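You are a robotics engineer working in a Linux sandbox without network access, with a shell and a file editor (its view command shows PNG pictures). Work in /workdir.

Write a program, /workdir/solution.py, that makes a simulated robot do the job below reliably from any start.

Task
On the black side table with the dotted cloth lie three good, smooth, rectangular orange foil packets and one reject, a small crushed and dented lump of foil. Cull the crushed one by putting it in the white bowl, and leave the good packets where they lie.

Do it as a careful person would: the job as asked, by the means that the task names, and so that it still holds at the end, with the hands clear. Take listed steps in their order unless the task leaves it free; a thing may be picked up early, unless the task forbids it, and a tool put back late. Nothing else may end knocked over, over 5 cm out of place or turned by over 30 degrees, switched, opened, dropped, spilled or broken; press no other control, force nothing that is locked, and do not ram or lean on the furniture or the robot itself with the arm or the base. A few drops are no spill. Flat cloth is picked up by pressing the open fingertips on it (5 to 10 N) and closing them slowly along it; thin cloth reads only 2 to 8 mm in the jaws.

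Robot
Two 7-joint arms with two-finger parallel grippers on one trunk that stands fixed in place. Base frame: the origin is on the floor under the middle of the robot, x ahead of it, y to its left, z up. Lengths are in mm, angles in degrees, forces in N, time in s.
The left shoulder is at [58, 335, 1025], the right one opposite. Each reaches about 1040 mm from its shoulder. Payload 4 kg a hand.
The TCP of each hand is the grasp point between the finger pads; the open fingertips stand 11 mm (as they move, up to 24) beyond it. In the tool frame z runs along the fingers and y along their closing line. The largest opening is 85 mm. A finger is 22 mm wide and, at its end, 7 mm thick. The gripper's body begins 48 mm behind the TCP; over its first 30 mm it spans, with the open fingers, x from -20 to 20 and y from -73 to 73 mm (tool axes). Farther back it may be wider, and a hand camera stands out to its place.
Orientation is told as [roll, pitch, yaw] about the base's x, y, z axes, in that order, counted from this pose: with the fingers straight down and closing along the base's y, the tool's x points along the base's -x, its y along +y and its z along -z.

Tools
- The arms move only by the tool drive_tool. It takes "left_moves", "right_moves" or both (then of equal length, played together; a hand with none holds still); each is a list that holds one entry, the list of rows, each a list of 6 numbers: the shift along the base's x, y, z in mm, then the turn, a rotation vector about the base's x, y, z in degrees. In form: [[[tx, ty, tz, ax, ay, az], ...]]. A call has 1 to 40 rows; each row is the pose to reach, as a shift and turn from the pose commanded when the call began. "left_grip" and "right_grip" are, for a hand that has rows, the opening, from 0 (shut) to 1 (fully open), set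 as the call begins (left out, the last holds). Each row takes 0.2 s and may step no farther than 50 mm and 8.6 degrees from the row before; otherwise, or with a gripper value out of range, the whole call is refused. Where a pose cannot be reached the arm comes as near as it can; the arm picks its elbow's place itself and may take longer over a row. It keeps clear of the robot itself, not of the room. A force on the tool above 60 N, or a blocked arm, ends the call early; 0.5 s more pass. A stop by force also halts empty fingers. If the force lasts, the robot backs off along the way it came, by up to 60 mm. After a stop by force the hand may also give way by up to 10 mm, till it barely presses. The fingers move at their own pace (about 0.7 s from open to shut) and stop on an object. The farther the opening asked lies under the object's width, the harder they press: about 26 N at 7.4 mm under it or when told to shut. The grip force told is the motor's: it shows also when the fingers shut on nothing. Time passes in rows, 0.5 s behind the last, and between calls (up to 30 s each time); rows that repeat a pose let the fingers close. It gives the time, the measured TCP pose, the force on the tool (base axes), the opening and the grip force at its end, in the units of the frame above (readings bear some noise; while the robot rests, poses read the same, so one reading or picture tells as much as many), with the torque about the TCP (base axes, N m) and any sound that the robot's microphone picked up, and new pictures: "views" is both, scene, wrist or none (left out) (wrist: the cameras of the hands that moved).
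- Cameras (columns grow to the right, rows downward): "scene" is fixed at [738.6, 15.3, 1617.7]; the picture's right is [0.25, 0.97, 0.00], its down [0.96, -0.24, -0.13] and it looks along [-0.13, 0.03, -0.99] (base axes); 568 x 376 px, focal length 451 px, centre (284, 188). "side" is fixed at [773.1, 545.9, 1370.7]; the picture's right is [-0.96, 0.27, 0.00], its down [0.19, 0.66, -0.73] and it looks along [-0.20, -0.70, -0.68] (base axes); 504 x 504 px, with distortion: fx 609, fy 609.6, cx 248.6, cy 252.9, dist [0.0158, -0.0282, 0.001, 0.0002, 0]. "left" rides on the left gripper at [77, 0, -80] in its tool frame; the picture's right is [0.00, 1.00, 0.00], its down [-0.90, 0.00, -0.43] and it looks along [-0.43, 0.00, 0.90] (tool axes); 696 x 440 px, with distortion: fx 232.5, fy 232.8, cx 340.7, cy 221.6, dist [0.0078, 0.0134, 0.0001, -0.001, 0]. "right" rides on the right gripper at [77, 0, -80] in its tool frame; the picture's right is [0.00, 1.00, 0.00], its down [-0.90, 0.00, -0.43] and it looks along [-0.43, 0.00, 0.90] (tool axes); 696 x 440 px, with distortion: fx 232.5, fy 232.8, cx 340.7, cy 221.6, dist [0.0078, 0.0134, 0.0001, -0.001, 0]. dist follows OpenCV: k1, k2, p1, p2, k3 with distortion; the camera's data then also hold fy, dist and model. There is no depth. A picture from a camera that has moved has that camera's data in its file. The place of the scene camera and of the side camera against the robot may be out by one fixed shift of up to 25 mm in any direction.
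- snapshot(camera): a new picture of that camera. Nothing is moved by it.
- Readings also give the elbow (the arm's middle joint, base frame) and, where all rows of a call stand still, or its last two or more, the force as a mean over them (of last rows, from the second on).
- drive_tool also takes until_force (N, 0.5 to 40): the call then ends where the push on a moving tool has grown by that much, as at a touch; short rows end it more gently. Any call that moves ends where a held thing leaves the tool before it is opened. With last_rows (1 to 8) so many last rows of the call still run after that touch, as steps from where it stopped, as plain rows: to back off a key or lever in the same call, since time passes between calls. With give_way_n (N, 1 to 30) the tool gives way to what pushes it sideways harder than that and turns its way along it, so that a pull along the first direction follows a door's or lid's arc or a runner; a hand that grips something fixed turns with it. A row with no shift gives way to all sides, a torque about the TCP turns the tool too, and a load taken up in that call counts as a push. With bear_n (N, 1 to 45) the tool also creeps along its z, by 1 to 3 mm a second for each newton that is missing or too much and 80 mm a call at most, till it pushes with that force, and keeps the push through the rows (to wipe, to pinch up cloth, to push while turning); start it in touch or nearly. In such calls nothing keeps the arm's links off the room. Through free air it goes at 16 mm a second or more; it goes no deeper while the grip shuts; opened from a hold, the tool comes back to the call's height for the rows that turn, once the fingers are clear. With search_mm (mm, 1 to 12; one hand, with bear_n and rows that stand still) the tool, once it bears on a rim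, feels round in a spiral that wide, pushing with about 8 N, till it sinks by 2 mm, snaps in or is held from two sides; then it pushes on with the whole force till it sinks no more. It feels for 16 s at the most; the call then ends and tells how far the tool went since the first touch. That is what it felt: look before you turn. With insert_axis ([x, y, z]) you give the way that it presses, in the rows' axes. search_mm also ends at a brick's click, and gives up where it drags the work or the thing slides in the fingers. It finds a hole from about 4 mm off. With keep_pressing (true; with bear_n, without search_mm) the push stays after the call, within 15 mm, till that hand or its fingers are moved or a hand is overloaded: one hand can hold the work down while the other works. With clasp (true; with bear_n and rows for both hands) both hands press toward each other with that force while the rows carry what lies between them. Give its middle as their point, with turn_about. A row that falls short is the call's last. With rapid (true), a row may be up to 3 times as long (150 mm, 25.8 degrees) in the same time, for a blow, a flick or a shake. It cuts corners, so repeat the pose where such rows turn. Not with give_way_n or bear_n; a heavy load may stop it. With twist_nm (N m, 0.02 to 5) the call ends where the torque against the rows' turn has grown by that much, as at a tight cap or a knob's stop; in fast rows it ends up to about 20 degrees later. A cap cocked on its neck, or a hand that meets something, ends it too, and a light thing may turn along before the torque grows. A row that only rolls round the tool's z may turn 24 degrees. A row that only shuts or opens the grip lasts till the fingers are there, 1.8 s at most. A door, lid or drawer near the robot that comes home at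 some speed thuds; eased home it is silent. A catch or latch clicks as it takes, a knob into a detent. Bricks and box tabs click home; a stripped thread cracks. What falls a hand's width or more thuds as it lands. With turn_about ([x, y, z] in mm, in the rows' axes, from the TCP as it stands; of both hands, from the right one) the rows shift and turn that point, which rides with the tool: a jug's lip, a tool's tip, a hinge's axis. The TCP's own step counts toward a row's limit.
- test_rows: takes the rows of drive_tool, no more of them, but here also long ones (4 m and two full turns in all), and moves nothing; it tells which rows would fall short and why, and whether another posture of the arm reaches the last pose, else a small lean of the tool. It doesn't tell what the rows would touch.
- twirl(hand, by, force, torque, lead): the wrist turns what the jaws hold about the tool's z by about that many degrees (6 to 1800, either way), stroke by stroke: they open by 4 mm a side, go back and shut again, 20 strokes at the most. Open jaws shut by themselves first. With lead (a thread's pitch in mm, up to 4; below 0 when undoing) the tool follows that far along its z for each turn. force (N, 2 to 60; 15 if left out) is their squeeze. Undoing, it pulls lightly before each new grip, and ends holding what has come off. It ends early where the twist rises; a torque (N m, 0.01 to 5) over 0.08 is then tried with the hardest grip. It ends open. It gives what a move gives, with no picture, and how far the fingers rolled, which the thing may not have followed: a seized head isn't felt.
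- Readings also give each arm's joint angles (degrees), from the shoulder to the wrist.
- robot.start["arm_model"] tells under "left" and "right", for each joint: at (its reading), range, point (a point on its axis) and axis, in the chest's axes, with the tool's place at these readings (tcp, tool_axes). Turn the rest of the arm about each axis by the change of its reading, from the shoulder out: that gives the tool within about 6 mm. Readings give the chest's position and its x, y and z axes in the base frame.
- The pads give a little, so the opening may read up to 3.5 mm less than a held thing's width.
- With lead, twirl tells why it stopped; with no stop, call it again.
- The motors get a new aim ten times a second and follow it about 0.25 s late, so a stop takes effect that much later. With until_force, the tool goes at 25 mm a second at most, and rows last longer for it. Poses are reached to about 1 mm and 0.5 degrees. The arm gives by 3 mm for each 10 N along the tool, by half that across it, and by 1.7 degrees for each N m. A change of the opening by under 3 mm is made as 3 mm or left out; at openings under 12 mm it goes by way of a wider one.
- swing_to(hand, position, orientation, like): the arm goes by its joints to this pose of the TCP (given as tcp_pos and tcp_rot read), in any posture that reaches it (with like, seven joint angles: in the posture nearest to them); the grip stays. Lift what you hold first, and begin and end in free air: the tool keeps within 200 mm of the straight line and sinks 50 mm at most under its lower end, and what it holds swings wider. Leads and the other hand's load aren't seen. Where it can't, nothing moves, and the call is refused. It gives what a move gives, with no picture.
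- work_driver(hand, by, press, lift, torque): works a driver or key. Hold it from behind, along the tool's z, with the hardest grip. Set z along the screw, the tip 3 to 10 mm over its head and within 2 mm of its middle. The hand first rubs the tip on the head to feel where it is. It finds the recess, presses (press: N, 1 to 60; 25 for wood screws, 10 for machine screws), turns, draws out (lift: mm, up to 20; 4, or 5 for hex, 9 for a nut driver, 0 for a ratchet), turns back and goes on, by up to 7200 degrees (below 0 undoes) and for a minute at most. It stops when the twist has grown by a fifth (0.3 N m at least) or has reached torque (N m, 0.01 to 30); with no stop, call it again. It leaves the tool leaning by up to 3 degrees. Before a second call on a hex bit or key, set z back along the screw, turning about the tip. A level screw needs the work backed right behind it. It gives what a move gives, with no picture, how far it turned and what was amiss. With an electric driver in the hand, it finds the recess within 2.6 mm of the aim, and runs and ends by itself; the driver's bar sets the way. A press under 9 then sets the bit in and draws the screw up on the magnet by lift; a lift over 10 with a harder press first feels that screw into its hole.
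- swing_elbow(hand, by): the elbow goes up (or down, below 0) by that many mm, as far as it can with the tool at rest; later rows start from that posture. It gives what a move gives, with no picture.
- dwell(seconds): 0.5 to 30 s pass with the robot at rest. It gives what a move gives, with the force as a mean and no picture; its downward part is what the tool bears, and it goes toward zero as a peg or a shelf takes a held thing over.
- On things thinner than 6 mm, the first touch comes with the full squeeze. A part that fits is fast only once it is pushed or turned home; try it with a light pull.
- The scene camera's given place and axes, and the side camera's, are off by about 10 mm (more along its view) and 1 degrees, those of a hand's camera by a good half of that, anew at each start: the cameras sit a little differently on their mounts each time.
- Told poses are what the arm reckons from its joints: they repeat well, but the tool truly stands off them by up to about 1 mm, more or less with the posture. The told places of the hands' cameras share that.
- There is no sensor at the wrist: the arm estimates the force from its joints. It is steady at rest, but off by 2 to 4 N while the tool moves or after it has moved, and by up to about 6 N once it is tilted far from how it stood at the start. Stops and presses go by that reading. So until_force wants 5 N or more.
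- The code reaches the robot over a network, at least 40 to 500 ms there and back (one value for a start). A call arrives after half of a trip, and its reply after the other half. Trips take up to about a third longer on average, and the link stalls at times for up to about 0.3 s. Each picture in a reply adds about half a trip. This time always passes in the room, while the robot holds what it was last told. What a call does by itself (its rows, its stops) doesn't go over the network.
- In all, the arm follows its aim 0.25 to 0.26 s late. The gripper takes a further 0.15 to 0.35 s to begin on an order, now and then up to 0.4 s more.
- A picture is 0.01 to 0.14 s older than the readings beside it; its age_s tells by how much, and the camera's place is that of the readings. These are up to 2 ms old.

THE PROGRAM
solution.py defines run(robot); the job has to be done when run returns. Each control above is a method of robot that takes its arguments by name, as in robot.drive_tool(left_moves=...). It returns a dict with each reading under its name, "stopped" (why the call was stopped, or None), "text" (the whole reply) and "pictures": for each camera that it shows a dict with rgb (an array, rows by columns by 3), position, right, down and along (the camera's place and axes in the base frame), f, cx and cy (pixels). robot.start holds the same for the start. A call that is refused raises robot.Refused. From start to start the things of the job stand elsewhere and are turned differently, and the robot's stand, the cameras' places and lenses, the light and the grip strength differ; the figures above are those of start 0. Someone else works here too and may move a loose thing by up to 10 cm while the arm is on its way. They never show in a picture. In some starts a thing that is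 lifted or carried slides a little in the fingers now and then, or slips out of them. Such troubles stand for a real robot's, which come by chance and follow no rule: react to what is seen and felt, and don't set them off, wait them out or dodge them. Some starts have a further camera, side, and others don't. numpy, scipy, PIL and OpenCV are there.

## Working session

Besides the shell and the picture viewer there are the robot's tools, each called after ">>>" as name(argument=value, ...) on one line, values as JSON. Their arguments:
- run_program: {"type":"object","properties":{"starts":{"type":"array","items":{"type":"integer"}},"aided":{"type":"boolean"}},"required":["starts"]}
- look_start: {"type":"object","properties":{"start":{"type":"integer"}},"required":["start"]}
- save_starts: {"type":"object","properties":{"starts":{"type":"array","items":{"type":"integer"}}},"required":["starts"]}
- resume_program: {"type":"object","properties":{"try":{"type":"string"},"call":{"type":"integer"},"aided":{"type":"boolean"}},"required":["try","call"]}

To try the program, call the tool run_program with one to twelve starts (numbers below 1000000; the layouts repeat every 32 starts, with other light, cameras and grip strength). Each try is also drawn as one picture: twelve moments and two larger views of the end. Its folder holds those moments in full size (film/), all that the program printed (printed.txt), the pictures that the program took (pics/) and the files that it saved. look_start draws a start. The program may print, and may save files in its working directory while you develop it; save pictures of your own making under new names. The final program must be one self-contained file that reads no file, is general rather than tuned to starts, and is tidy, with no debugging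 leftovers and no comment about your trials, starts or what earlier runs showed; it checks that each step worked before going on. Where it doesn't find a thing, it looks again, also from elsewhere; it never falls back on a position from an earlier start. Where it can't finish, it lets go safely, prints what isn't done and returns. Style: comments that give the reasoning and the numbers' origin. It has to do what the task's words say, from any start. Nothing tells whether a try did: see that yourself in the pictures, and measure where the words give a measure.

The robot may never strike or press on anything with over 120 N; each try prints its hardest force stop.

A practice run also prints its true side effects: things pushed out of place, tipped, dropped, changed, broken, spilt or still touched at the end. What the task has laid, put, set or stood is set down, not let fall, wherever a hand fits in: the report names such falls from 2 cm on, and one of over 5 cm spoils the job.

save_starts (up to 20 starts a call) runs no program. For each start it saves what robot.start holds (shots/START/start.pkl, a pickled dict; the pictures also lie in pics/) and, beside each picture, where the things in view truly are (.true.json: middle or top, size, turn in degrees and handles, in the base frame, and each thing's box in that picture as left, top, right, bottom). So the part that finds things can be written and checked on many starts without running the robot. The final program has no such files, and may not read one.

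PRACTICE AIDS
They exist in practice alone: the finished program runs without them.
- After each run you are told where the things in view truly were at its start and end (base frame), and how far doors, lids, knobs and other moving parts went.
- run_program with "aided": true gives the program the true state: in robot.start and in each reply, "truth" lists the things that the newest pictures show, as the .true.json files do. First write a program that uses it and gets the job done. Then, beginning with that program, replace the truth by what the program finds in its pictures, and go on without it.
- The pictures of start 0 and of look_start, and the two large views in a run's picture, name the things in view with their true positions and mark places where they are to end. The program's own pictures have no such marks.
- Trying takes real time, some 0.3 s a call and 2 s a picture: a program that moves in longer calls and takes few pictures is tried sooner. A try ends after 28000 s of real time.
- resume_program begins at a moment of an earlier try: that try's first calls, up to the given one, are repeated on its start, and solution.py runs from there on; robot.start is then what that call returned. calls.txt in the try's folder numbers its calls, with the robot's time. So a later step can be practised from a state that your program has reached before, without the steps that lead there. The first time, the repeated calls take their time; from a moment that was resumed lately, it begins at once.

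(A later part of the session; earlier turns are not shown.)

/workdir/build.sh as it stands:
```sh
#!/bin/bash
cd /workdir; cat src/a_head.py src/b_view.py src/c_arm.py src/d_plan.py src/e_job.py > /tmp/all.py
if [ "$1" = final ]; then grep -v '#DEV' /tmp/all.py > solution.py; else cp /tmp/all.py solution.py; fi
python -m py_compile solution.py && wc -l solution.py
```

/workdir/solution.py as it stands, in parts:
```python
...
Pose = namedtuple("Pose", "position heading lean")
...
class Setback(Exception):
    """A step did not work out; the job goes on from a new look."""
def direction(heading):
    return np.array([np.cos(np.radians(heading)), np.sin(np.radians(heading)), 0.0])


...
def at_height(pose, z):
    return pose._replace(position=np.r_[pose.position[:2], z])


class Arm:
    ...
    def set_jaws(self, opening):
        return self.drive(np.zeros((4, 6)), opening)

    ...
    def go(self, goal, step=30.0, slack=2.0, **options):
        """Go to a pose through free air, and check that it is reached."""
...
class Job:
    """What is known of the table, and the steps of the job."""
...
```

>>> run_program(starts=[979,977,988,989,990,991,1001,1002,1003,1004,1005,1006])

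```text
start 979: the program ran to its end; ended at 133 s after 66 calls; force stops 0; side effects: none; picture: runs/040_start979/film.png
truly, at the start (base frame, mm): crumpled foil wad middle [841.0, 34.0, 717.0], turned 39.0 degrees; rag bowl middle [906.0, -148.0, 736.0], turned -14.0 degrees; gold foil packet middle [813.0, 280.0, 713.0], turned 0.0 degrees
truly, at the end (base frame, mm): crumpled foil wad middle [905.0, -147.0, 725.0], turned 11.0 degrees; rag bowl middle [906.0, -148.0, 736.0], turned -14.0 degrees; gold foil packet middle [1013.0, 50.0, 713.0], turned -90.0 degrees; gold foil packet middle [813.0, 280.0, 713.0], turned 0.0 degrees
right 703.0 g(l30 o75 s0) g(l30 o70 s0) m [0 0] -2 m [2 1] -2 52.5/0.1 51.5/0.6 51.5/0.2 51.2/1.3 f 0.92 rel(c38 l30) f 0.93 low [-0.2 -0.8 -1. ] None sq 0.8 The crushed lump lies in the bowl.

start 977: the program ran to its end; ended at 114 s after 61 calls; force stops 0; side effects: none; picture: runs/040_start977/film.png
truly, at the start (base frame, mm): crumpled foil wad middle [843.0, 277.0, 717.0], turned 179.0 degrees; rag bowl middle [740.0, 24.0, 736.0], turned -139.0 degrees; gold foil packet middle [809.0, 368.0, 714.0], turned 0.0 degrees
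truly, at the end (base frame, mm): crumpled foil wad middle [741.0, 26.0, 726.0], turned 155.0 degrees; rag bowl middle [740.0, 24.0, 736.0], turned -139.0 degrees; gold foil packet middle [1000.0, 144.0, 713.0], turned -90.0 degrees; gold foil packet middle [809.0, 368.0, 714.0], turned 0.0 degrees
left 703.0 g(l20 o65 s0) g(l20 o65 s5) m [0 0] -6 m [-2  4] -2 52.5/0.0 51.5/0.3 51.2/0.9 f 0.89 rel(c31 l15) f 0.88 sq 1.2 The crushed lump lies in the bowl.

start 988: the program ran to its end; ended at 125 s after 67 calls; force stops 0; side effects: none; picture: runs/040_start988/film.png
truly, at the start (base frame, mm): crumpled foil wad middle [792.0, 235.0, 717.0], turned 67.0 degrees; rag bowl middle [729.0, -51.0, 736.0], turned -136.0 degrees; gold foil packet middle [750.0, 375.0, 713.0], turned 0.0 degrees
truly, at the end (base frame, mm): crumpled foil wad middle [729.0, -50.0, 725.0], turned -29.0 degrees; rag bowl middle [729.0, -51.0, 736.0], turned -136.0 degrees; gold foil packet middle [950.0, 145.0, 713.0], turned -90.0 degrees
left 705.0 g(l25 o70 s0) g(l25 o70 s0) m [1 1] 0 m [4 1] 0 52.5/0.1 51.7/0.4 51.7/0.2 51.2/1.4 f 0.79 rel(c33 l15) f 0.89 sq 1.5 The crushed lump lies in the bowl.

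start 989: the program ran to its end; ended at 113 s after 65 calls; force stops 0; side effects: none; picture: runs/040_start989/film.png
truly, at the start (base frame, mm): crumpled foil wad middle [829.0, 182.0, 717.0], turned 161.0 degrees; rag bowl middle [865.0, -92.0, 736.0], turned 13.0 degrees
truly, at the end (base frame, mm): crumpled foil wad middle [865.0, -96.0, 726.0], turned 149.0 degrees; rag bowl middle [865.0, -92.0, 736.0], turned 13.0 degrees; gold foil packet middle [1008.0, 100.0, 713.0], turned -90.0 degrees; gold foil packet middle [808.0, 330.0, 714.0], turned 0.0 degrees
left 700.0 g(l25 o75 s0) g(l25 o75 s0) m [ 0 -1] 1 m [-5  3] -4 52.5/0.1 51.4/0.6 51.4/0.6 51.1/1.3 f 0.86 rel(c44 l40) f 0.85 sq 1.5 The crushed lump lies in the bowl.

start 990: the program ran to its end; ended at 123 s after 71 calls; force stops 0; side effects: none; picture: runs/040_start990/film.png
truly, at the start (base frame, mm): crumpled foil wad middle [859.0, -54.0, 717.0], turned 5.0 degrees; rag bowl middle [742.0, -180.0, 736.0], turned 179.0 degrees; gold foil packet middle [750.0, 156.0, 713.0], turned 0.0 degrees
truly, at the end (base frame, mm): crumpled foil wad middle [741.0, -179.0, 725.0], turned 14.0 degrees; rag bowl middle [742.0, -180.0, 736.0], turned 179.0 degrees; gold foil packet middle [950.0, -74.0, 713.0], turned -90.0 degrees; gold foil packet middle [750.0, 156.0, 713.0], turned 0.0 degrees
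right 703.0 g(l25 o75 s0) g(l25 o75 s0) m [0 1] 1 m [4 1] -1 52.4/0.0 51.7/0.6 51.7/0.2 51.7/0.4 51.1/1.4 f 0.96 rel(c33 l15) f 0.97 sq 1.2 The crushed lump lies in the bowl.

start 991: the program ran to its end; ended at 113 s after 66 calls; force stops 0; side effects: none; picture: runs/040_start991/film.png
truly, at the start (base frame, mm): crumpled foil wad middle [788.0, 85.0, 717.0], turned -158.0 degrees; rag bowl middle [864.0, -99.0, 736.0], turned -71.0 degrees; gold foil packet middle [800.0, 328.0, 713.0], turned 0.0 degrees
truly, at the end (base frame, mm): crumpled foil wad middle [866.0, -100.0, 725.0], turned -141.0 degrees; rag bowl middle [864.0, -99.0, 736.0], turned -71.0 degrees; gold foil packet middle [1000.0, 98.0, 713.0], turned -90.0 degrees; gold foil packet middle [800.0, 328.0, 713.0], turned 0.0 degrees
right 704.0 g(l25 o75 s0) g(l25 o75 s0) m [-1  0] -1 m [-3  4] -1 52.4/0.0 51.6/0.6 51.6/0.4 51.1/1.4 f 0.86 rel(c34 l25) f 0.91 sq 1.1 The crushed lump lies in the bowl.

start 1001: the program ran to its end; ended at 123 s after 66 calls; force stops 0; side effects: none; picture: runs/040_start1001/film.png
truly, at the start (base frame, mm): crumpled foil wad middle [766.0, 158.0, 717.0], turned -113.0 degrees; rag bowl middle [934.0, -156.0, 736.0], turned 75.0 degrees
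truly, at the end (base frame, mm): crumpled foil wad middle [935.0, -157.0, 725.0], turned -159.0 degrees; rag bowl middle [934.0, -156.0, 736.0], turned 75.0 degrees; gold foil packet middle [961.0, 50.0, 713.0], turned -90.0 degrees
right 702.0 g(l35 o70 s0) g(l35 o75 s0) m [-1 -1] 0 m [-4  3] -2 52.0/0.1 51.5/0.5 51.5/0.8 51.3/1.6 f 0.92 rel(c38 l35) f 0.89 sq 1.0 The crushed lump lies in the bowl.

start 1002: the program ran to its end; ended at 120 s after 66 calls; force stops 0; side effects: none; picture: runs/040_start1002/film.png
truly, at the start (base frame, mm): crumpled foil wad middle [714.0, 209.0, 717.0], turned 83.0 degrees; rag bowl middle [881.0, -36.0, 736.0], turned -103.0 degrees
truly, at the end (base frame, mm): crumpled foil wad middle [890.0, -30.0, 731.0], turned 19.0 degrees; rag bowl middle [881.0, -36.0, 736.0], turned -103.0 degrees; gold foil packet middle [1000.0, 157.0, 713.0], turned -90.0 degrees
right 703.0 g(l40 o75 s0) g(l40 o75 s0) m [-1  0] -1 m [1 1] -3 52.3/0.1 51.6/0.6 51.6/0.2 51.1/0.8 f 0.89 rel(c41 l35) f 0.93 sq 0.6 The crushed lump lies in the bowl.

start 1003: the program ran to its end; ended at 119 s after 62 calls; force stops 0; side effects: none; picture: runs/040_start1003/film.png
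truly, at the start (base frame, mm): crumpled foil wad middle [796.0, 261.0, 717.0], turned 75.0 degrees; rag bowl middle [815.0, -25.0, 736.0], turned 109.0 degrees; gold foil packet middle [750.0, 396.0, 713.0], turned 0.0 degrees
truly, at the end (base frame, mm): crumpled foil wad middle [815.0, -24.0, 725.0], turned -26.0 degrees; rag bowl middle [815.0, -25.0, 736.0], turned 109.0 degrees; gold foil packet middle [950.0, 166.0, 713.0], turned -90.0 degrees
left 703.0 g(l25 o75 s-5) g(l25 o75 s-5) m [ 0 -1] 4 m [0 1] -2 52.4/0.1 51.7/0.3 51.3/0.9 f 0.82 rel(c35 l25) f 0.88 sq 1.0 The crushed lump lies in the bowl.

start 1004: the program ran to its end; ended at 118 s after 66 calls; force stops 0; side effects: none; picture: runs/040_start1004/film.png
truly, at the start (base frame, mm): crumpled foil wad middle [695.0, 274.0, 717.0], turned -102.0 degrees; rag bowl middle [831.0, -54.0, 736.0], turned -26.0 degrees
truly, at the end (base frame, mm): crumpled foil wad middle [832.0, -55.0, 725.0], turned -161.0 degrees; rag bowl middle [831.0, -54.0, 736.0], turned -26.0 degrees; gold foil packet middle [950.0, 185.0, 713.0], turned -90.0 degrees
right 701.0 g(l40 o70 s0) g(l40 o75 s0) m [0 0] -1 m [-4  4] -3 52.5/0.0 51.5/0.5 51.5/0.4 51.2/1.1 f 0.87 rel(c35 l25) f 0.88 sq 1.6 The crushed lump lies in the bowl.

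start 1005: the program ran to its end; ended at 123 s after 67 calls; force stops 0; side effects: none; picture: runs/040_start1005/film.png
truly, at the start (base frame, mm): crumpled foil wad middle [827.0, 211.0, 717.0], turned -40.0 degrees; rag bowl middle [828.0, -122.0, 736.0], turned 7.0 degrees
truly, at the end (base frame, mm): crumpled foil wad middle [837.0, -129.0, 730.0], turned -31.0 degrees; rag bowl middle [828.0, -122.0, 736.0], turned 7.0 degrees; gold foil packet middle [1052.0, 100.0, 713.0], turned -90.0 degrees
left 705.0 g(l25 o75 s0) g(l25 o75 s0) m [ 0 -1] 0 m [1 1] -2 52.5/0.1 51.5/0.4 51.5/0.4 51.2/1.0 f 0.87 rel(c41 l35) f 0.84 rel(c43 l35) f 0.85 sq 1.0 The crushed lump lies in the bowl.

start 1006: the program ran to its end; ended at 116 s after 61 calls; force stops 0; side effects: none; picture: runs/040_start1006/film.png
truly, at the start (base frame, mm): crumpled foil wad middle [798.0, 50.0, 717.0], turned -175.0 degrees; rag bowl middle [701.0, -172.0, 736.0], turned 159.0 degrees; gold foil packet middle [750.0, 188.0, 713.0], turned 0.0 degrees
truly, at the end (base frame, mm): crumpled foil wad middle [701.0, -173.0, 725.0], turned 141.0 degrees; rag bowl middle [701.0, -172.0, 736.0], turned 159.0 degrees; gold foil packet middle [950.0, -42.0, 713.0], turned -90.0 degrees; gold foil packet middle [750.0, 188.0, 713.0], turned 0.0 degrees
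left 703.0 g(l25 o70 s0) g(l25 o70 s0) m [0 0] 0 m [-2  3] -3 52.5/0.0 51.5/0.6 51.2/1.4 f 0.91 rel(c32 l20) f 0.86 sq 1.1 The crushed lump lies in the bowl.
```

View /workdir/runs/040_start1002/film.png

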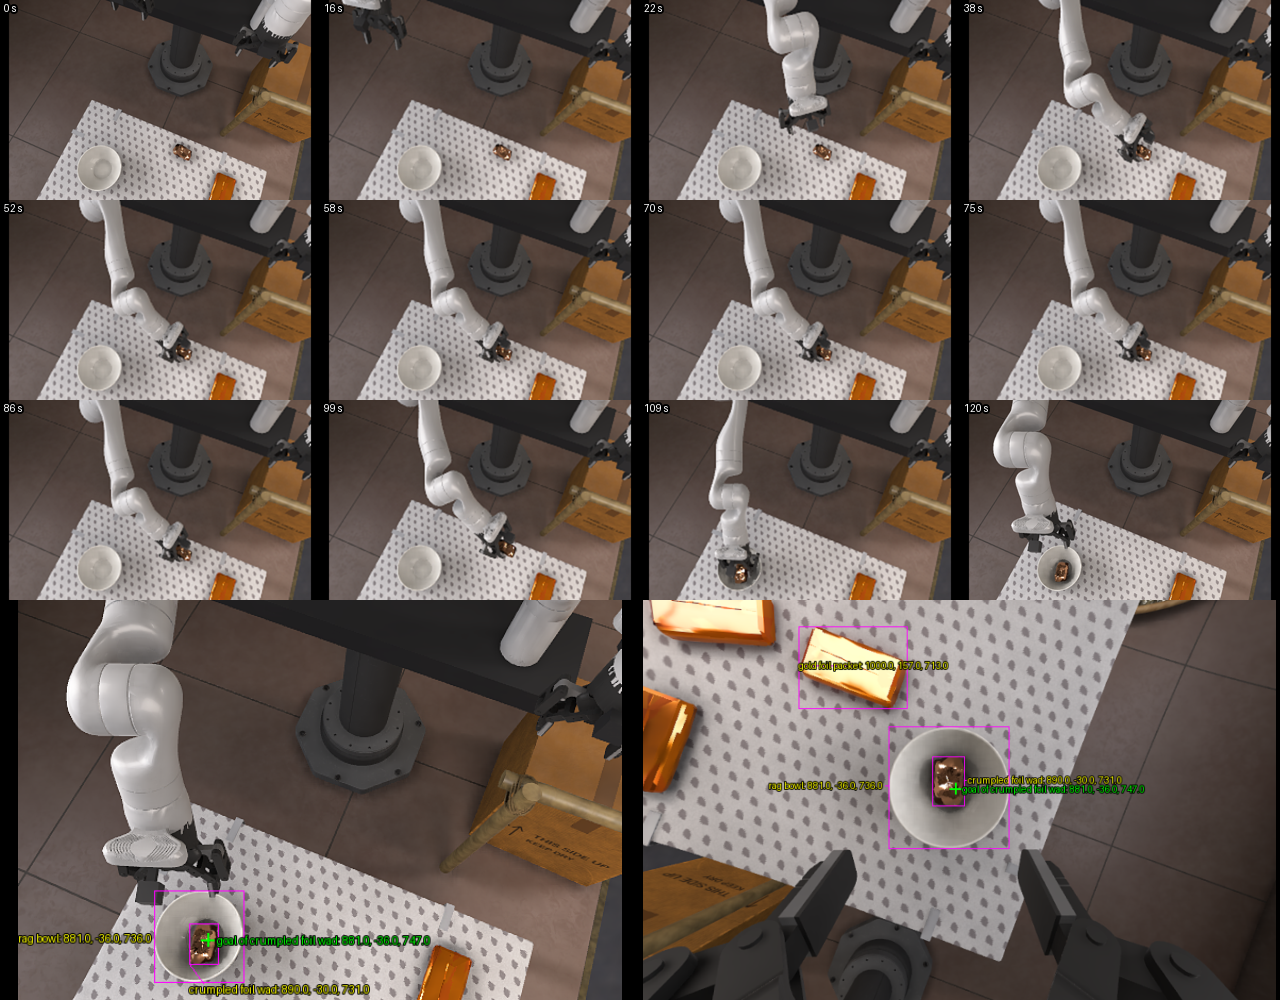

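>>> run_program(starts=[5123,17350,40411,77777,123456,234571,345688,456702,567819,678933,789041,890156])

```text
start 5123: the program ran to its end; ended at 134 s after 69 calls; force stops 0; side effects: none; picture: runs/041_start5123/film.png
truly, at the start (base frame, mm): crumpled foil wad middle [860.0, 113.0, 717.0], turned -16.0 degrees; rag bowl middle [940.0, -48.0, 736.0], turned 113.0 degrees
truly, at the end (base frame, mm): crumpled foil wad middle [950.0, -51.0, 730.0], turned -26.0 degrees; rag bowl middle [940.0, -48.0, 736.0], turned 113.0 degrees; gold foil packet middle [1019.0, 230.0, 713.0], turned 0.0 degrees
left 703.0 g(l25 o75 s0) g(l25 o75 s0) m [0 0] -1 m [4 1] 0 52.4/0.1 51.6/0.7 51.6/0.5 51.2/1.4 f 0.89 rel(c61 l50) f 0.89 rel(c61 l50) f 0.91 sq 1.2 The crushed lump lies in the bowl.

start 17350: the program ran to its end; ended at 125 s after 71 calls; force stops 0; side effects: none; picture: runs/041_start17350/film.png
truly, at the start (base frame, mm): crumpled foil wad middle [689.0, 296.0, 717.0], turned 174.0 degrees; rag bowl middle [866.0, -31.0, 736.0], turned -119.0 degrees; gold foil packet middle [750.0, 390.0, 713.0], turned 0.0 degrees
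truly, at the end (base frame, mm): crumpled foil wad middle [877.0, -36.0, 731.0], turned 154.0 degrees; rag bowl middle [866.0, -31.0, 736.0], turned -119.0 degrees; gold foil packet middle [950.0, 160.0, 713.0], turned -90.0 degrees
left 705.0 g(l25 o65 s0) g(l25 o70 s0) m [0 0] 0 m [-4  3] -3 52.4/0.1 51.7/0.5 51.7/0.4 51.1/1.5 f 0.91 rel(c37 l35) f 0.86 rel(c38 l35) f 0.86 low [ 0.5 -0.6  1.2] None sq 1.5 The crushed lump lies in the bowl.

start 40411: the program ran to its end; ended at 157 s after 89 calls; force stops 0; side effects: none; picture: runs/041_start40411/film.png
truly, at the start (base frame, mm): crumpled foil wad middle [757.0, 44.0, 717.0], turned 81.0 degrees; rag bowl middle [931.0, -102.0, 736.0], turned 167.0 degrees
truly, at the end (base frame, mm): crumpled foil wad middle [946.0, -96.0, 733.0], turned 15.0 degrees; rag bowl middle [931.0, -102.0, 736.0], turned 167.0 degrees; gold foil packet middle [1074.0, 50.0, 713.0], turned -90.0 degrees
right 703.0 g(l25 o70 s0) g(l25 o75 s0) m [0 0] 0 m [2 1] -3 52.4/0.0 51.7/0.2 51.7/0.2 51.3/0.7 51.3/0.4 51.7/0.2 51.7/0.3 51.3/0.8 f 0.81 rel(c46 l40) f 0.93 rel(c46 l40) f 0.94 sq 0.9 The crushed lump lies in the bowl.

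start 77777: the program ran to its end; ended at 114 s after 63 calls; force stops 0; side effects: none; picture: runs/041_start77777/film.png
truly, at the start (base frame, mm): crumpled foil wad middle [843.0, 277.0, 717.0], turned 179.0 degrees; rag bowl middle [740.0, 24.0, 736.0], turned -139.0 degrees
truly, at the end (base frame, mm): crumpled foil wad middle [740.0, 21.0, 725.0], turned 150.0 degrees; rag bowl middle [740.0, 24.0, 736.0], turned -139.0 degrees; gold foil packet middle [1000.0, 144.0, 713.0], turned -90.0 degrees; gold foil packet middle [809.0, 368.0, 714.0], turned 0.0 degrees
left 705.0 g(l20 o65 s0) g(l20 o65 s5) m [1 0] -5 m [-2  4] -1 52.4/0.0 51.6/0.3 51.2/1.0 f 0.88 rel(c33 l15) f 0.87 rel(c33 l15) f 0.88 sq 1.4 The crushed lump lies in the bowl.

start 123456: the program ran to its end; ended at 116 s after 66 calls; force stops 0; side effects: none; picture: runs/041_start123456/film.png
truly, at the start (base frame, mm): crumpled foil wad middle [813.0, 161.0, 717.0], turned 173.0 degrees; rag bowl middle [768.0, -61.0, 736.0], turned 125.0 degrees; gold foil packet middle [800.0, 369.0, 713.0], turned 0.0 degrees
truly, at the end (base frame, mm): crumpled foil wad middle [768.0, -63.0, 725.0], turned 153.0 degrees; rag bowl middle [768.0, -61.0, 736.0], turned 125.0 degrees; gold foil packet middle [1000.0, 139.0, 713.0], turned -90.0 degrees
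left 702.0 g(l25 o75 s0) g(l25 o75 s0) m [0 0] 0 m [-3  4] -3 52.4/0.0 51.7/0.3 51.7/0.3 51.3/1.2 f 0.89 rel(c32 l20) f 0.86 sq 1.2 The crushed lump lies in the bowl.

start 234571: the program ran to its end; ended at 118 s after 62 calls; force stops 0; side effects: none; picture: runs/041_start234571/film.png
truly, at the start (base frame, mm): crumpled foil wad middle [796.0, 261.0, 717.0], turned 75.0 degrees; rag bowl middle [815.0, -25.0, 736.0], turned 109.0 degrees
truly, at the end (base frame, mm): crumpled foil wad middle [821.0, -28.0, 729.0], turned -26.0 degrees; rag bowl middle [815.0, -25.0, 736.0], turned 109.0 degrees; gold foil packet middle [950.0, 166.0, 713.0], turned -90.0 degrees
left 703.0 g(l25 o75 s-5) g(l25 o75 s-5) m [0 0] 5 m [1 1] 0 52.4/0.0 51.5/0.7 51.3/1.2 f 0.82 rel(c34 l25) f 0.86 sq 1.2 The crushed lump lies in the bowl.

start 345688: the program ran to its end; ended at 143 s after 65 calls; force stops 0; side effects: none; picture: runs/041_start345688/film.png
truly, at the start (base frame, mm): crumpled foil wad middle [748.0, 267.0, 717.0], turned 16.0 degrees; rag bowl middle [890.0, -35.0, 736.0], turned -117.0 degrees; gold foil packet middle [800.0, 443.0, 713.0], turned 0.0 degrees
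truly, at the end (base frame, mm): crumpled foil wad middle [894.0, -32.0, 728.0], turned 17.0 degrees; rag bowl middle [890.0, -35.0, 736.0], turned -117.0 degrees; gold foil packet middle [1000.0, 213.0, 713.0], turned -90.0 degrees; gold foil packet middle [800.0, 443.0, 713.0], turned 0.0 degrees
right 702.0 g(l45 o75 s0) g(l45 o75 s0) m [1 0] 0 m [3 1] -2 52.4/0.1 51.6/0.5 51.6/0.3 51.2/0.8 f 0.94 rel(c43 l35) f 0.88 sq 0.7 The crushed lump lies in the bowl.

start 456702: the program ran to its end; ended at 130 s after 68 calls; force stops 0; side effects: none; picture: runs/041_start456702/film.png
truly, at the start (base frame, mm): crumpled foil wad middle [859.0, -54.0, 717.0], turned 5.0 degrees; rag bowl middle [742.0, -180.0, 736.0], turned 179.0 degrees
truly, at the end (base frame, mm): crumpled foil wad middle [741.0, -179.0, 725.0], turned 11.0 degrees; rag bowl middle [742.0, -180.0, 736.0], turned 179.0 degrees; gold foil packet middle [950.0, -74.0, 713.0], turned -90.0 degrees; gold foil packet middle [750.0, 156.0, 713.0], turned 0.0 degrees
right 705.0 g(l25 o75 s0) g(l25 o75 s0) m [ 0 -1] 0 m [2 2] 0 52.5/0.1 51.7/0.4 51.7/0.4 51.2/0.8 f 0.91 rel(c32 l15) f 0.96 rel(c32 l15) f 0.94 sq 0.8 The crushed lump lies in the bowl.

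start 567819: the program ran to its end; ended at 127 s after 67 calls; force stops 0; side effects: none; picture: runs/041_start567819/film.png
truly, at the start (base frame, mm): crumpled foil wad middle [796.0, 261.0, 717.0], turned 75.0 degrees; rag bowl middle [815.0, -25.0, 736.0], turned 110.0 degrees
truly, at the end (base frame, mm): crumpled foil wad middle [821.0, -29.0, 729.0], turned -25.0 degrees; rag bowl middle [815.0, -25.0, 736.0], turned 109.0 degrees; gold foil packet middle [950.0, 166.0, 713.0], turned -90.0 degrees
left 702.0 g(l25 o75 s-5) g(l25 o70 s-5) m [ 0 -1] 7 m [0 2] -1 52.4/0.1 51.7/0.3 51.7/0.4 51.1/0.9 f 0.8 rel(c34 l25) f 0.93 sq 1.1 The crushed lump lies in the bowl.

start 678933: the program ran to its end; ended at 125 s after 69 calls; force stops 0; side effects: none; picture: runs/041_start678933/film.png
truly, at the start (base frame, mm): crumpled foil wad middle [736.0, 347.0, 717.0], turned 86.0 degrees; rag bowl middle [889.0, -4.0, 736.0], turned 151.0 degrees
truly, at the end (base frame, mm): crumpled foil wad middle [897.0, -6.0, 730.0], turned -23.0 degrees; rag bowl middle [889.0, -4.0, 736.0], turned 151.0 degrees; gold foil packet middle [1000.0, 209.0, 713.0], turned -90.0 degrees
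left 704.0 g(l25 o70 s0) g(l25 o70 s0) m [0 0] 1 m [2 1] -2 52.4/0.1 51.7/0.2 51.7/0.5 51.2/1.2 f 0.88 rel(c42 l35) f 0.9 rel(c42 l35) f 0.87 sq 1.1 The crushed lump lies in the bowl.

start 789041: the program ran to its end; ended at 135 s after 60 calls; force stops 0; side effects: none; picture: runs/041_start789041/film.png
truly, at the start (base frame, mm): crumpled foil wad middle [843.0, 277.0, 717.0], turned 179.0 degrees; rag bowl middle [740.0, 24.0, 736.0], turned -139.0 degrees; gold foil packet middle [809.0, 369.0, 714.0], turned 0.0 degrees
truly, at the end (base frame, mm): crumpled foil wad middle [741.0, 24.0, 725.0], turned 153.0 degrees; rag bowl middle [740.0, 24.0, 736.0], turned -139.0 degrees; gold foil packet middle [1000.0, 144.0, 713.0], turned -90.0 degrees; gold foil packet middle [809.0, 369.0, 714.0], turned 0.0 degrees
left 702.0 g(l20 o65 s0) g(l20 o65 s0) m [0 0] -1 m [-2  4] -4 52.4/0.0 51.6/0.4 51.1/1.1 f 0.93 rel(c32 l15) f 0.89 low [ 0.6  0.1 -1.3] None sq 1.1 The crushed lump lies in the bowl.

start 890156: the program ran to its end; ended at 127 s after 66 calls; force stops 0; side effects: none; picture: runs/041_start890156/film.png
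truly, at the start (base frame, mm): crumpled foil wad middle [695.0, 274.0, 717.0], turned -102.0 degrees; rag bowl middle [831.0, -54.0, 736.0], turned -26.0 degrees
truly, at the end (base frame, mm): crumpled foil wad middle [832.0, -55.0, 725.0], turned -179.0 degrees; rag bowl middle [831.0, -54.0, 736.0], turned -26.0 degrees; gold foil packet middle [950.0, 185.0, 713.0], turned -90.0 degrees; gold foil packet middle [750.0, 405.0, 714.0], turned 0.0 degrees
right 704.0 g(l40 o70 s0) g(l40 o70 s0) m [0 0] -1 m [-3  2] -2 52.4/0.1 51.6/0.4 51.6/0.4 51.1/1.6 f 0.87 rel(c36 l25) f 0.87 sq 1.5 The crushed lump lies in the bowl.
```

```bash
cd /workdir && cat > src/y_fault.py <<'E'


# ---- fault injection (development only)
import zlib
_rng = None
_once = set()
def first(key):
    new = key not in _once; _once.add(key); return new
_put, _run, _straddle, _survey, _plan_bowl, _glance = Job.put_in_bowl, run, Job.straddle, Job.survey, Job.plan_bowl, Job.glance
def put(self):
    arm = self.arm
    if MODE == "drop" and first("drop"):
        goal = at_height(self.plan_bowl(arm.hand, self.grasp, arm.load).pose, self.travel_height)
        d = np.linalg.norm(goal.position - arm.position); share = _rng.uniform(0.3, 1) * (d - 85) / d
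        arm.go(Pose(*[a + share * np.subtract(b, a) for a, b in zip(arm.pose, goal)]), step=20)
        arm.set_jaws(58); arm.set_jaws(50.8); print(f"[drop {d * (1 - share):.0f} from bowl]", end=" ")
    if MODE == "moved" and first("bowl"):
        self.bowl = self.bowl + 90 * direction(_rng.uniform(0, 360))[:2]
    _put(self)
def straddle(self):
    if MODE == "moved" and first("lump"):
        self.lump = self.lump._replace(centre=self.lump.centre + 95 * direction(_rng.uniform(0, 360)), heading=self.lump.heading + _rng.uniform(-60, 60))
    if MODE == "table" and first("table"):
        self.table -= 11
    _straddle(self)
def plan_bowl(self, hand, grasp, load):
    if MODE == "relay" and self.arm and self.arm.load and first("relay"):
        self.setbacks[hand] += 5
        return None
    return _plan_bowl(self, hand, grasp, load)
def glance(self):
    if MODE == "blind":
        raise Setback("no scene camera")
    _glance(self)
Job.put_in_bowl, Job.straddle, Job.plan_bowl, Job.glance = put, straddle, plan_bowl, glance
Job.truth = lambda self: None
def run(robot):
    global _rng, MODE
    _rng = np.random.default_rng(zlib.crc32(robot.start["pictures"]["scene"]["rgb"].tobytes()))
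    MODE = MODES[_rng.integers(len(MODES))]; print(MODE, end=": ")
    _run(robot)
E
cat > fault.sh <<'E'
#!/bin/bash
cd /workdir; ./build.sh; cat src/y_fault.py >> solution.py; echo "MODES = '$*'.split()" >> solution.py; python -m py_compile solution.py
E
chmod +x fault.sh; ./fault.sh drop
```

```text
940 solution.py
```

>>> run_program(starts=[2048,2049,2050,2052,2053,2054,2055,2056,2057,2058], aided=true)

```text
start 2048: the program ran to its end; ended at 214 s after 111 calls; force stops 0; side effects: none; picture: runs/042_start2048/film.png
truly, at the start (base frame, mm): crumpled foil wad middle [813.0, 161.0, 717.0], turned 173.0 degrees; rag bowl middle [768.0, -61.0, 736.0], turned 125.0 degrees; gold foil packet middle [800.0, 369.0, 713.0], turned 0.0 degrees
truly, at the end (base frame, mm): crumpled foil wad middle [768.0, -62.0, 725.0], turned 151.0 degrees; rag bowl middle [768.0, -61.0, 736.0], turned 125.0 degrees; gold foil packet middle [1000.0, 139.0, 713.0], turned -90.0 degrees
drop: left 701.0 g(l25 o75 s0) g(l25 o75 s0) m [-1  0] -1 m [-5  4] -2 52.4/0.1 51.6/0.5 51.6/0.3 51.2/1.2 f 0.92 [drop 177 from bowl] rel(c32 l20) f 0.0 Setback: the lump has slipped from the jaws
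left 702.0 LUMP MOVED [  4. -47.] g(l25 o75 s0) g(l25 o75 s0) m [ 0 -1] -1 m [-3  4] -3 52.0/0.1 51.6/1.0 f 0.91 rel(c33 l20) f 0.88 sq 0.5 The crushed lump lies in the bowl.

start 2049: the program ran to its end; ended at 257 s after 154 calls; force stops 0; side effects: none; picture: runs/042_start2049/film.png
truly, at the start (base frame, mm): crumpled foil wad middle [887.0, -38.0, 717.0], turned 95.0 degrees; rag bowl middle [746.0, -220.0, 736.0], turned 49.0 degrees
truly, at the end (base frame, mm): crumpled foil wad middle [745.0, -219.0, 725.0], turned 10.0 degrees; rag bowl middle [746.0, -220.0, 736.0], turned 49.0 degrees; gold foil packet middle [1000.0, -60.0, 713.0], turned -90.0 degrees
drop: right 702.0 g(l55 o85 s-30) g(l55 o80 s-30) m [1 1] 30 m [2 1] 12 g(l45 o80 s-15) g(l45 o80 s-15) m [0 0] 14 m [2 2] 0 52.1/0.1 51.5/0.2 51.5/0.2 51.5/0.5 51.5/0.1 51.1/1.3 f 0.94 [drop 129 from bowl] rel(c38 l25) f 0.0 LUMP MOVED [-58. -87.] Setback: the lump has slipped from the jaws
right 703.0 g(l20 o75 s0) g(l20 o75 s0) m [ 1 -1] 1 m [3 1] 0 52.1/0.0 51.1/0.6 51.5/0.5 51.5/0.3 51.5/0.4 51.1/1.2 f 0.94 rel(c32 l10) f 0.95 sq 1.2 The crushed lump lies in the bowl.

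start 2050: the program ran to its end; ended at 203 s after 111 calls; force stops 0; side effects: none; picture: runs/042_start2050/film.png
truly, at the start (base frame, mm): crumpled foil wad middle [849.0, 114.0, 717.0], turned 122.0 degrees; rag bowl middle [842.0, -66.0, 736.0], turned 106.0 degrees
truly, at the end (base frame, mm): crumpled foil wad middle [881.0, 49.0, 727.0], turned 165.0 degrees; rag bowl middle [842.0, -66.0, 736.0], turned 106.0 degrees; gold foil packet middle [894.0, 280.0, 713.0], turned 0.0 degrees; gold foil packet middle [1094.0, 50.0, 713.0], turned -90.0 degrees; gold foil packet middle [1094.0, 250.0, 713.0], turned -70.0 degrees
drop: left 703.0 g(l30 o75 s0) g(l30 o70 s0) m [0 0] 0 m [-3  3] -3 52.5/0.1 51.6/0.8 51.3/1.3 f 0.89 [drop 106 from bowl] rel(c39 l35) f 0.0 Setback: the lump has slipped from the jaws
left 702.0 LUMP MOVED [ 30. -71.] Setback: the left hand has no way to the lump
left 705.0 Setback: the left hand has no way to the lump
left 704.0 Setback: the left hand has no way to the lump
left 703.0 Setback: the left hand has no way to the lump
left 703.0 Setback: the left hand has no way to the lump
left 705.0 Setback: the left hand has no way to the lump
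left 704.0 Setback: the left hand has no way to the lump
Not done: the crushed lump was not seen to lie in the bowl.

start 2052: the program ran to its end; ended at 226 s after 121 calls; force stops 0; side effects: none; picture: runs/042_start2052/film.png
truly, at the start (base frame, mm): crumpled foil wad middle [854.0, 103.0, 717.0], turned 0.0 degrees; rag bowl middle [865.0, -147.0, 736.0], turned 179.0 degrees
truly, at the end (base frame, mm): crumpled foil wad middle [864.0, -146.0, 725.0], turned 13.0 degrees; rag bowl middle [865.0, -147.0, 736.0], turned 179.0 degrees; gold foil packet middle [1084.0, 50.0, 713.0], turned -90.0 degrees
drop: right 703.0 g(l45 o75 s0) g(l50 o75 s0) m [ 0 -2] -1 m [2 2] -2 52.1/0.1 51.1/0.1 51.5/0.2 51.5/0.3 51.5/0.2 51.1/1.1 f 0.94 [drop 168 from bowl] rel(c40 l25) f 0.0 LUMP MOVED [ -4. -79.] Setback: the lump has slipped from the jaws
right 704.0 g(l30 o75 s0) g(l30 o75 s0) m [1 0] 0 m [3 1] -2 52.1/0.1 51.1/0.9 f 0.95 rel(c35 l20) f 0.96 sq 0.8 The crushed lump lies in the bowl.

start 2053: the program ran to its end; ended at 226 s after 125 calls; force stops 0; side effects: none; picture: runs/042_start2053/film.png
truly, at the start (base frame, mm): crumpled foil wad middle [825.0, 179.0, 717.0], turned 126.0 degrees; rag bowl middle [944.0, -50.0, 736.0], turned -15.0 degrees
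truly, at the end (base frame, mm): crumpled foil wad middle [943.0, -55.0, 726.0], turned 146.0 degrees; rag bowl middle [944.0, -50.0, 736.0], turned -15.0 degrees; gold foil packet middle [1105.0, 50.0, 713.0], turned -90.0 degrees; gold foil packet middle [905.0, 280.0, 713.0], turned 0.0 degrees; gold foil packet middle [1105.0, 250.0, 713.0], turned -70.0 degrees
drop: left 703.0 g(l25 o75 s0) g(l25 o75 s0) m [1 0] 0 m [-3  3] -3 52.4/0.1 51.7/0.6 51.7/0.4 51.3/1.6 f 0.89 [drop 112 from bowl] rel(c60 l50) f 0.0 Setback: the lump has slipped from the jaws
left 703.0 LUMP MOVED [  68. -136.] g(l50 o80 s15) g(l50 o80 s15) m [1 1] -16 m [-2  3] -2 52.0/0.1 51.7/0.8 51.7/0.4 51.7/0.4 51.3/1.6 f 0.84 rel(c55 l50) f 0.89 sq 1.3 The crushed lump lies in the bowl.

start 2054: the program ran to its end; ended at 208 s after 111 calls; force stops 0; side effects: none; picture: runs/042_start2054/film.png
truly, at the start (base frame, mm): crumpled foil wad middle [689.0, 296.0, 717.0], turned 174.0 degrees; rag bowl middle [866.0, -31.0, 736.0], turned -119.0 degrees; gold foil packet middle [750.0, 390.0, 713.0], turned 0.0 degrees
truly, at the end (base frame, mm): crumpled foil wad middle [876.0, -38.0, 731.0], turned 155.0 degrees; rag bowl middle [866.0, -31.0, 736.0], turned -119.0 degrees; gold foil packet middle [950.0, 160.0, 713.0], turned -90.0 degrees; gold foil packet middle [950.0, 360.0, 713.0], turned -70.0 degrees
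drop: left 703.0 g(l25 o65 s0) g(l25 o65 s0) m [0 0] 0 m [-3  3] -4 52.4/0.1 51.5/0.4 51.5/0.5 51.2/1.2 f 0.93 [drop 164 from bowl] rel(c38 l35) f 0.0 Setback: the lump has slipped from the jaws
left 701.0 LUMP MOVED [ 117. -181.] g(l25 o75 s0) g(l25 o70 s0) m [0 0] 0 m [-3  3] -2 52.1/0.1 51.2/1.1 f 0.88 rel(c38 l35) f 0.86 sq 1.1 The crushed lump lies in the bowl.

start 2055: the program ran to its end; ended at 209 s after 121 calls; force stops 0; side effects: none; picture: runs/042_start2055/film.png
truly, at the start (base frame, mm): crumpled foil wad middle [777.0, 262.0, 717.0], turned -157.0 degrees; rag bowl middle [777.0, -56.0, 736.0], turned 141.0 degrees
truly, at the end (base frame, mm): crumpled foil wad middle [777.0, -59.0, 725.0], turned 151.0 degrees; rag bowl middle [777.0, -56.0, 736.0], turned 141.0 degrees; gold foil packet middle [950.0, 139.0, 713.0], turned -90.0 degrees
drop: left 702.0 g(l25 o75 s0) g(l25 o75 s0) m [0 0] 0 m [-3  3] -4 52.4/0.1 51.5/0.2 51.5/0.4 51.2/1.2 f 0.91 [drop 231 from bowl] rel(c32 l25) f 0.0 Setback: the lump has slipped from the jaws
left 701.0 LUMP MOVED [  1. -99.] g(l25 o75 s0) g(l25 o75 s0) m [0 1] -1 m [-3  3] -4 52.1/0.1 51.5/0.4 51.5/0.2 51.2/1.6 f 0.88 rel(c33 l25) f 0.87 sq 1.0 The crushed lump lies in the bowl.

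start 2056: the program ran to its end; ended at 217 s after 114 calls; force stops 0; side effects: none; picture: runs/042_start2056/film.png
truly, at the start (base frame, mm): crumpled foil wad middle [919.0, 185.0, 717.0], turned -32.0 degrees; rag bowl middle [898.0, -4.0, 736.0], turned -14.0 degrees
truly, at the end (base frame, mm): crumpled foil wad middle [898.0, -3.0, 725.0], turned -19.0 degrees; rag bowl middle [898.0, -4.0, 736.0], turned -14.0 degrees; gold foil packet middle [927.0, 280.0, 713.0], turned 0.0 degrees; gold foil packet middle [1127.0, 50.0, 713.0], turned -90.0 degrees; gold foil packet middle [1127.0, 250.0, 713.0], turned -70.0 degrees
drop: left 707.0 g(l35 o65 s0) g(l35 o65 s0) m [0 0] 0 m [4 1] -2 52.5/0.1 51.4/0.4 51.4/0.5 51.1/1.3 f 0.86 [drop 157 from bowl] rel(c43 l35) f 0.0 Setback: the lump has slipped from the jaws
left 707.0 LUMP MOVED [ -4. -34.] g(l35 o70 s0) g(l35 o75 s0) m [ 0 -1] 1 m [4 1] -2 52.2/0.1 51.1/1.0 f 0.83 rel(c44 l40) f 0.88 rel(c43 l35) f 0.88 sq 0.9 The crushed lump lies in the bowl.

start 2057: the program ran to its end; ended at 221 s after 111 calls; force stops 0; side effects: none; picture: runs/042_start2057/film.png
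truly, at the start (base frame, mm): crumpled foil wad middle [766.0, 158.0, 717.0], turned -113.0 degrees; rag bowl middle [934.0, -156.0, 736.0], turned 75.0 degrees
truly, at the end (base frame, mm): crumpled foil wad middle [944.0, -156.0, 730.0], turned -169.0 degrees; rag bowl middle [934.0, -156.0, 736.0], turned 75.0 degrees; gold foil packet middle [961.0, 50.0, 713.0], turned -90.0 degrees
drop: right 703.0 g(l35 o75 s0) g(l35 o70 s0) m [0 0] -1 m [-3  3] -2 52.1/0.1 51.6/0.6 51.6/0.6 51.1/1.2 f 0.88 [drop 262 from bowl] rel(c39 l35) f 0.0 Setback: the lump has slipped from the jaws
right 702.0 LUMP MOVED [ 51. -81.] g(l30 o75 s0) g(l30 o75 s0) m [0 0] -2 m [-3  3] -2 52.1/0.1 51.6/1.1 f 0.92 rel(c39 l35) f 0.88 low [-0.9 -0.1 -1. ] None sq 1.0 The crushed lump lies in the bowl.

start 2058: the program ran to its end; ended at 250 s after 136 calls; force stops 0; side effects: none; picture: runs/042_start2058/film.png
truly, at the start (base frame, mm): crumpled foil wad middle [714.0, 209.0, 717.0], turned 83.0 degrees; rag bowl middle [881.0, -36.0, 736.0], turned -103.0 degrees
truly, at the end (base frame, mm): crumpled foil wad middle [880.0, -35.0, 725.0], turned 18.0 degrees; rag bowl middle [881.0, -36.0, 736.0], turned -103.0 degrees; gold foil packet middle [1000.0, 157.0, 713.0], turned -90.0 degrees
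drop: right 703.0 g(l40 o75 s0) g(l35 o70 s0) m [ 1 -1] 0 m [4 1] -3 52.1/0.0 51.5/0.7 51.5/0.4 51.5/0.3 51.1/1.4 f 0.92 [drop 150 from bowl] rel(c40 l30) f 0.0 Setback: the lump has slipped from the jaws
right 703.0 LUMP MOVED [  76. -120.] g(l25 o70 s-10) g(l30 o70 s-15) m [ 0 -1] 15 m [2 1] -1 52.1/0.0 51.1/0.8 51.1/0.6 51.5/0.4 51.5/0.3 51.1/1.4 f 0.94 rel(c39 l30) f 0.93 sq 1.5 The crushed lump lies in the bowl.
```

View /workdir/runs/042_start2050/film.png

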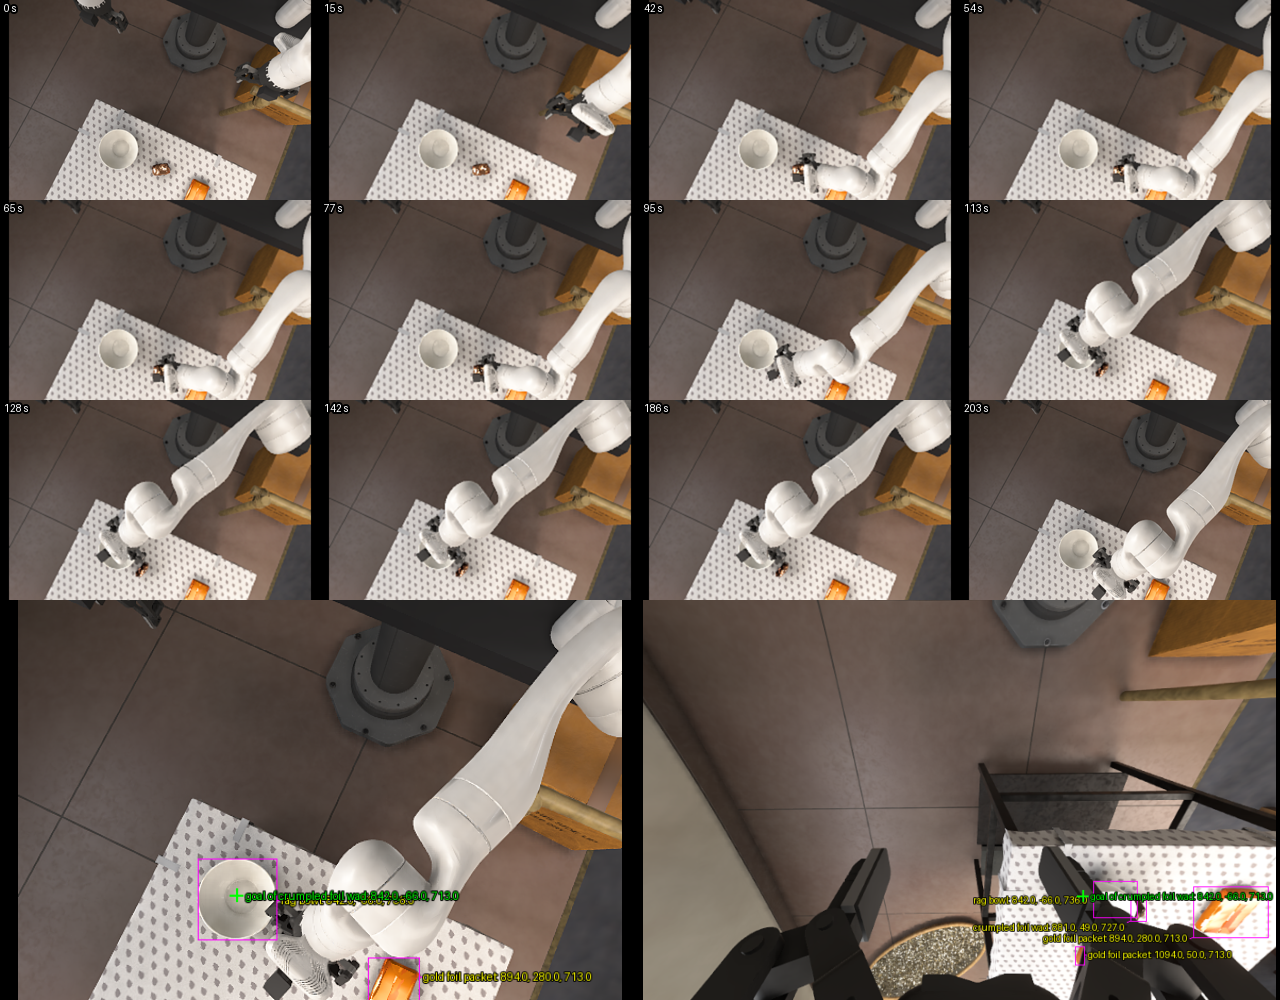

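```bash
cd /workdir; ./fault.sh moved table relay blind
```

```text
940 solution.py
```

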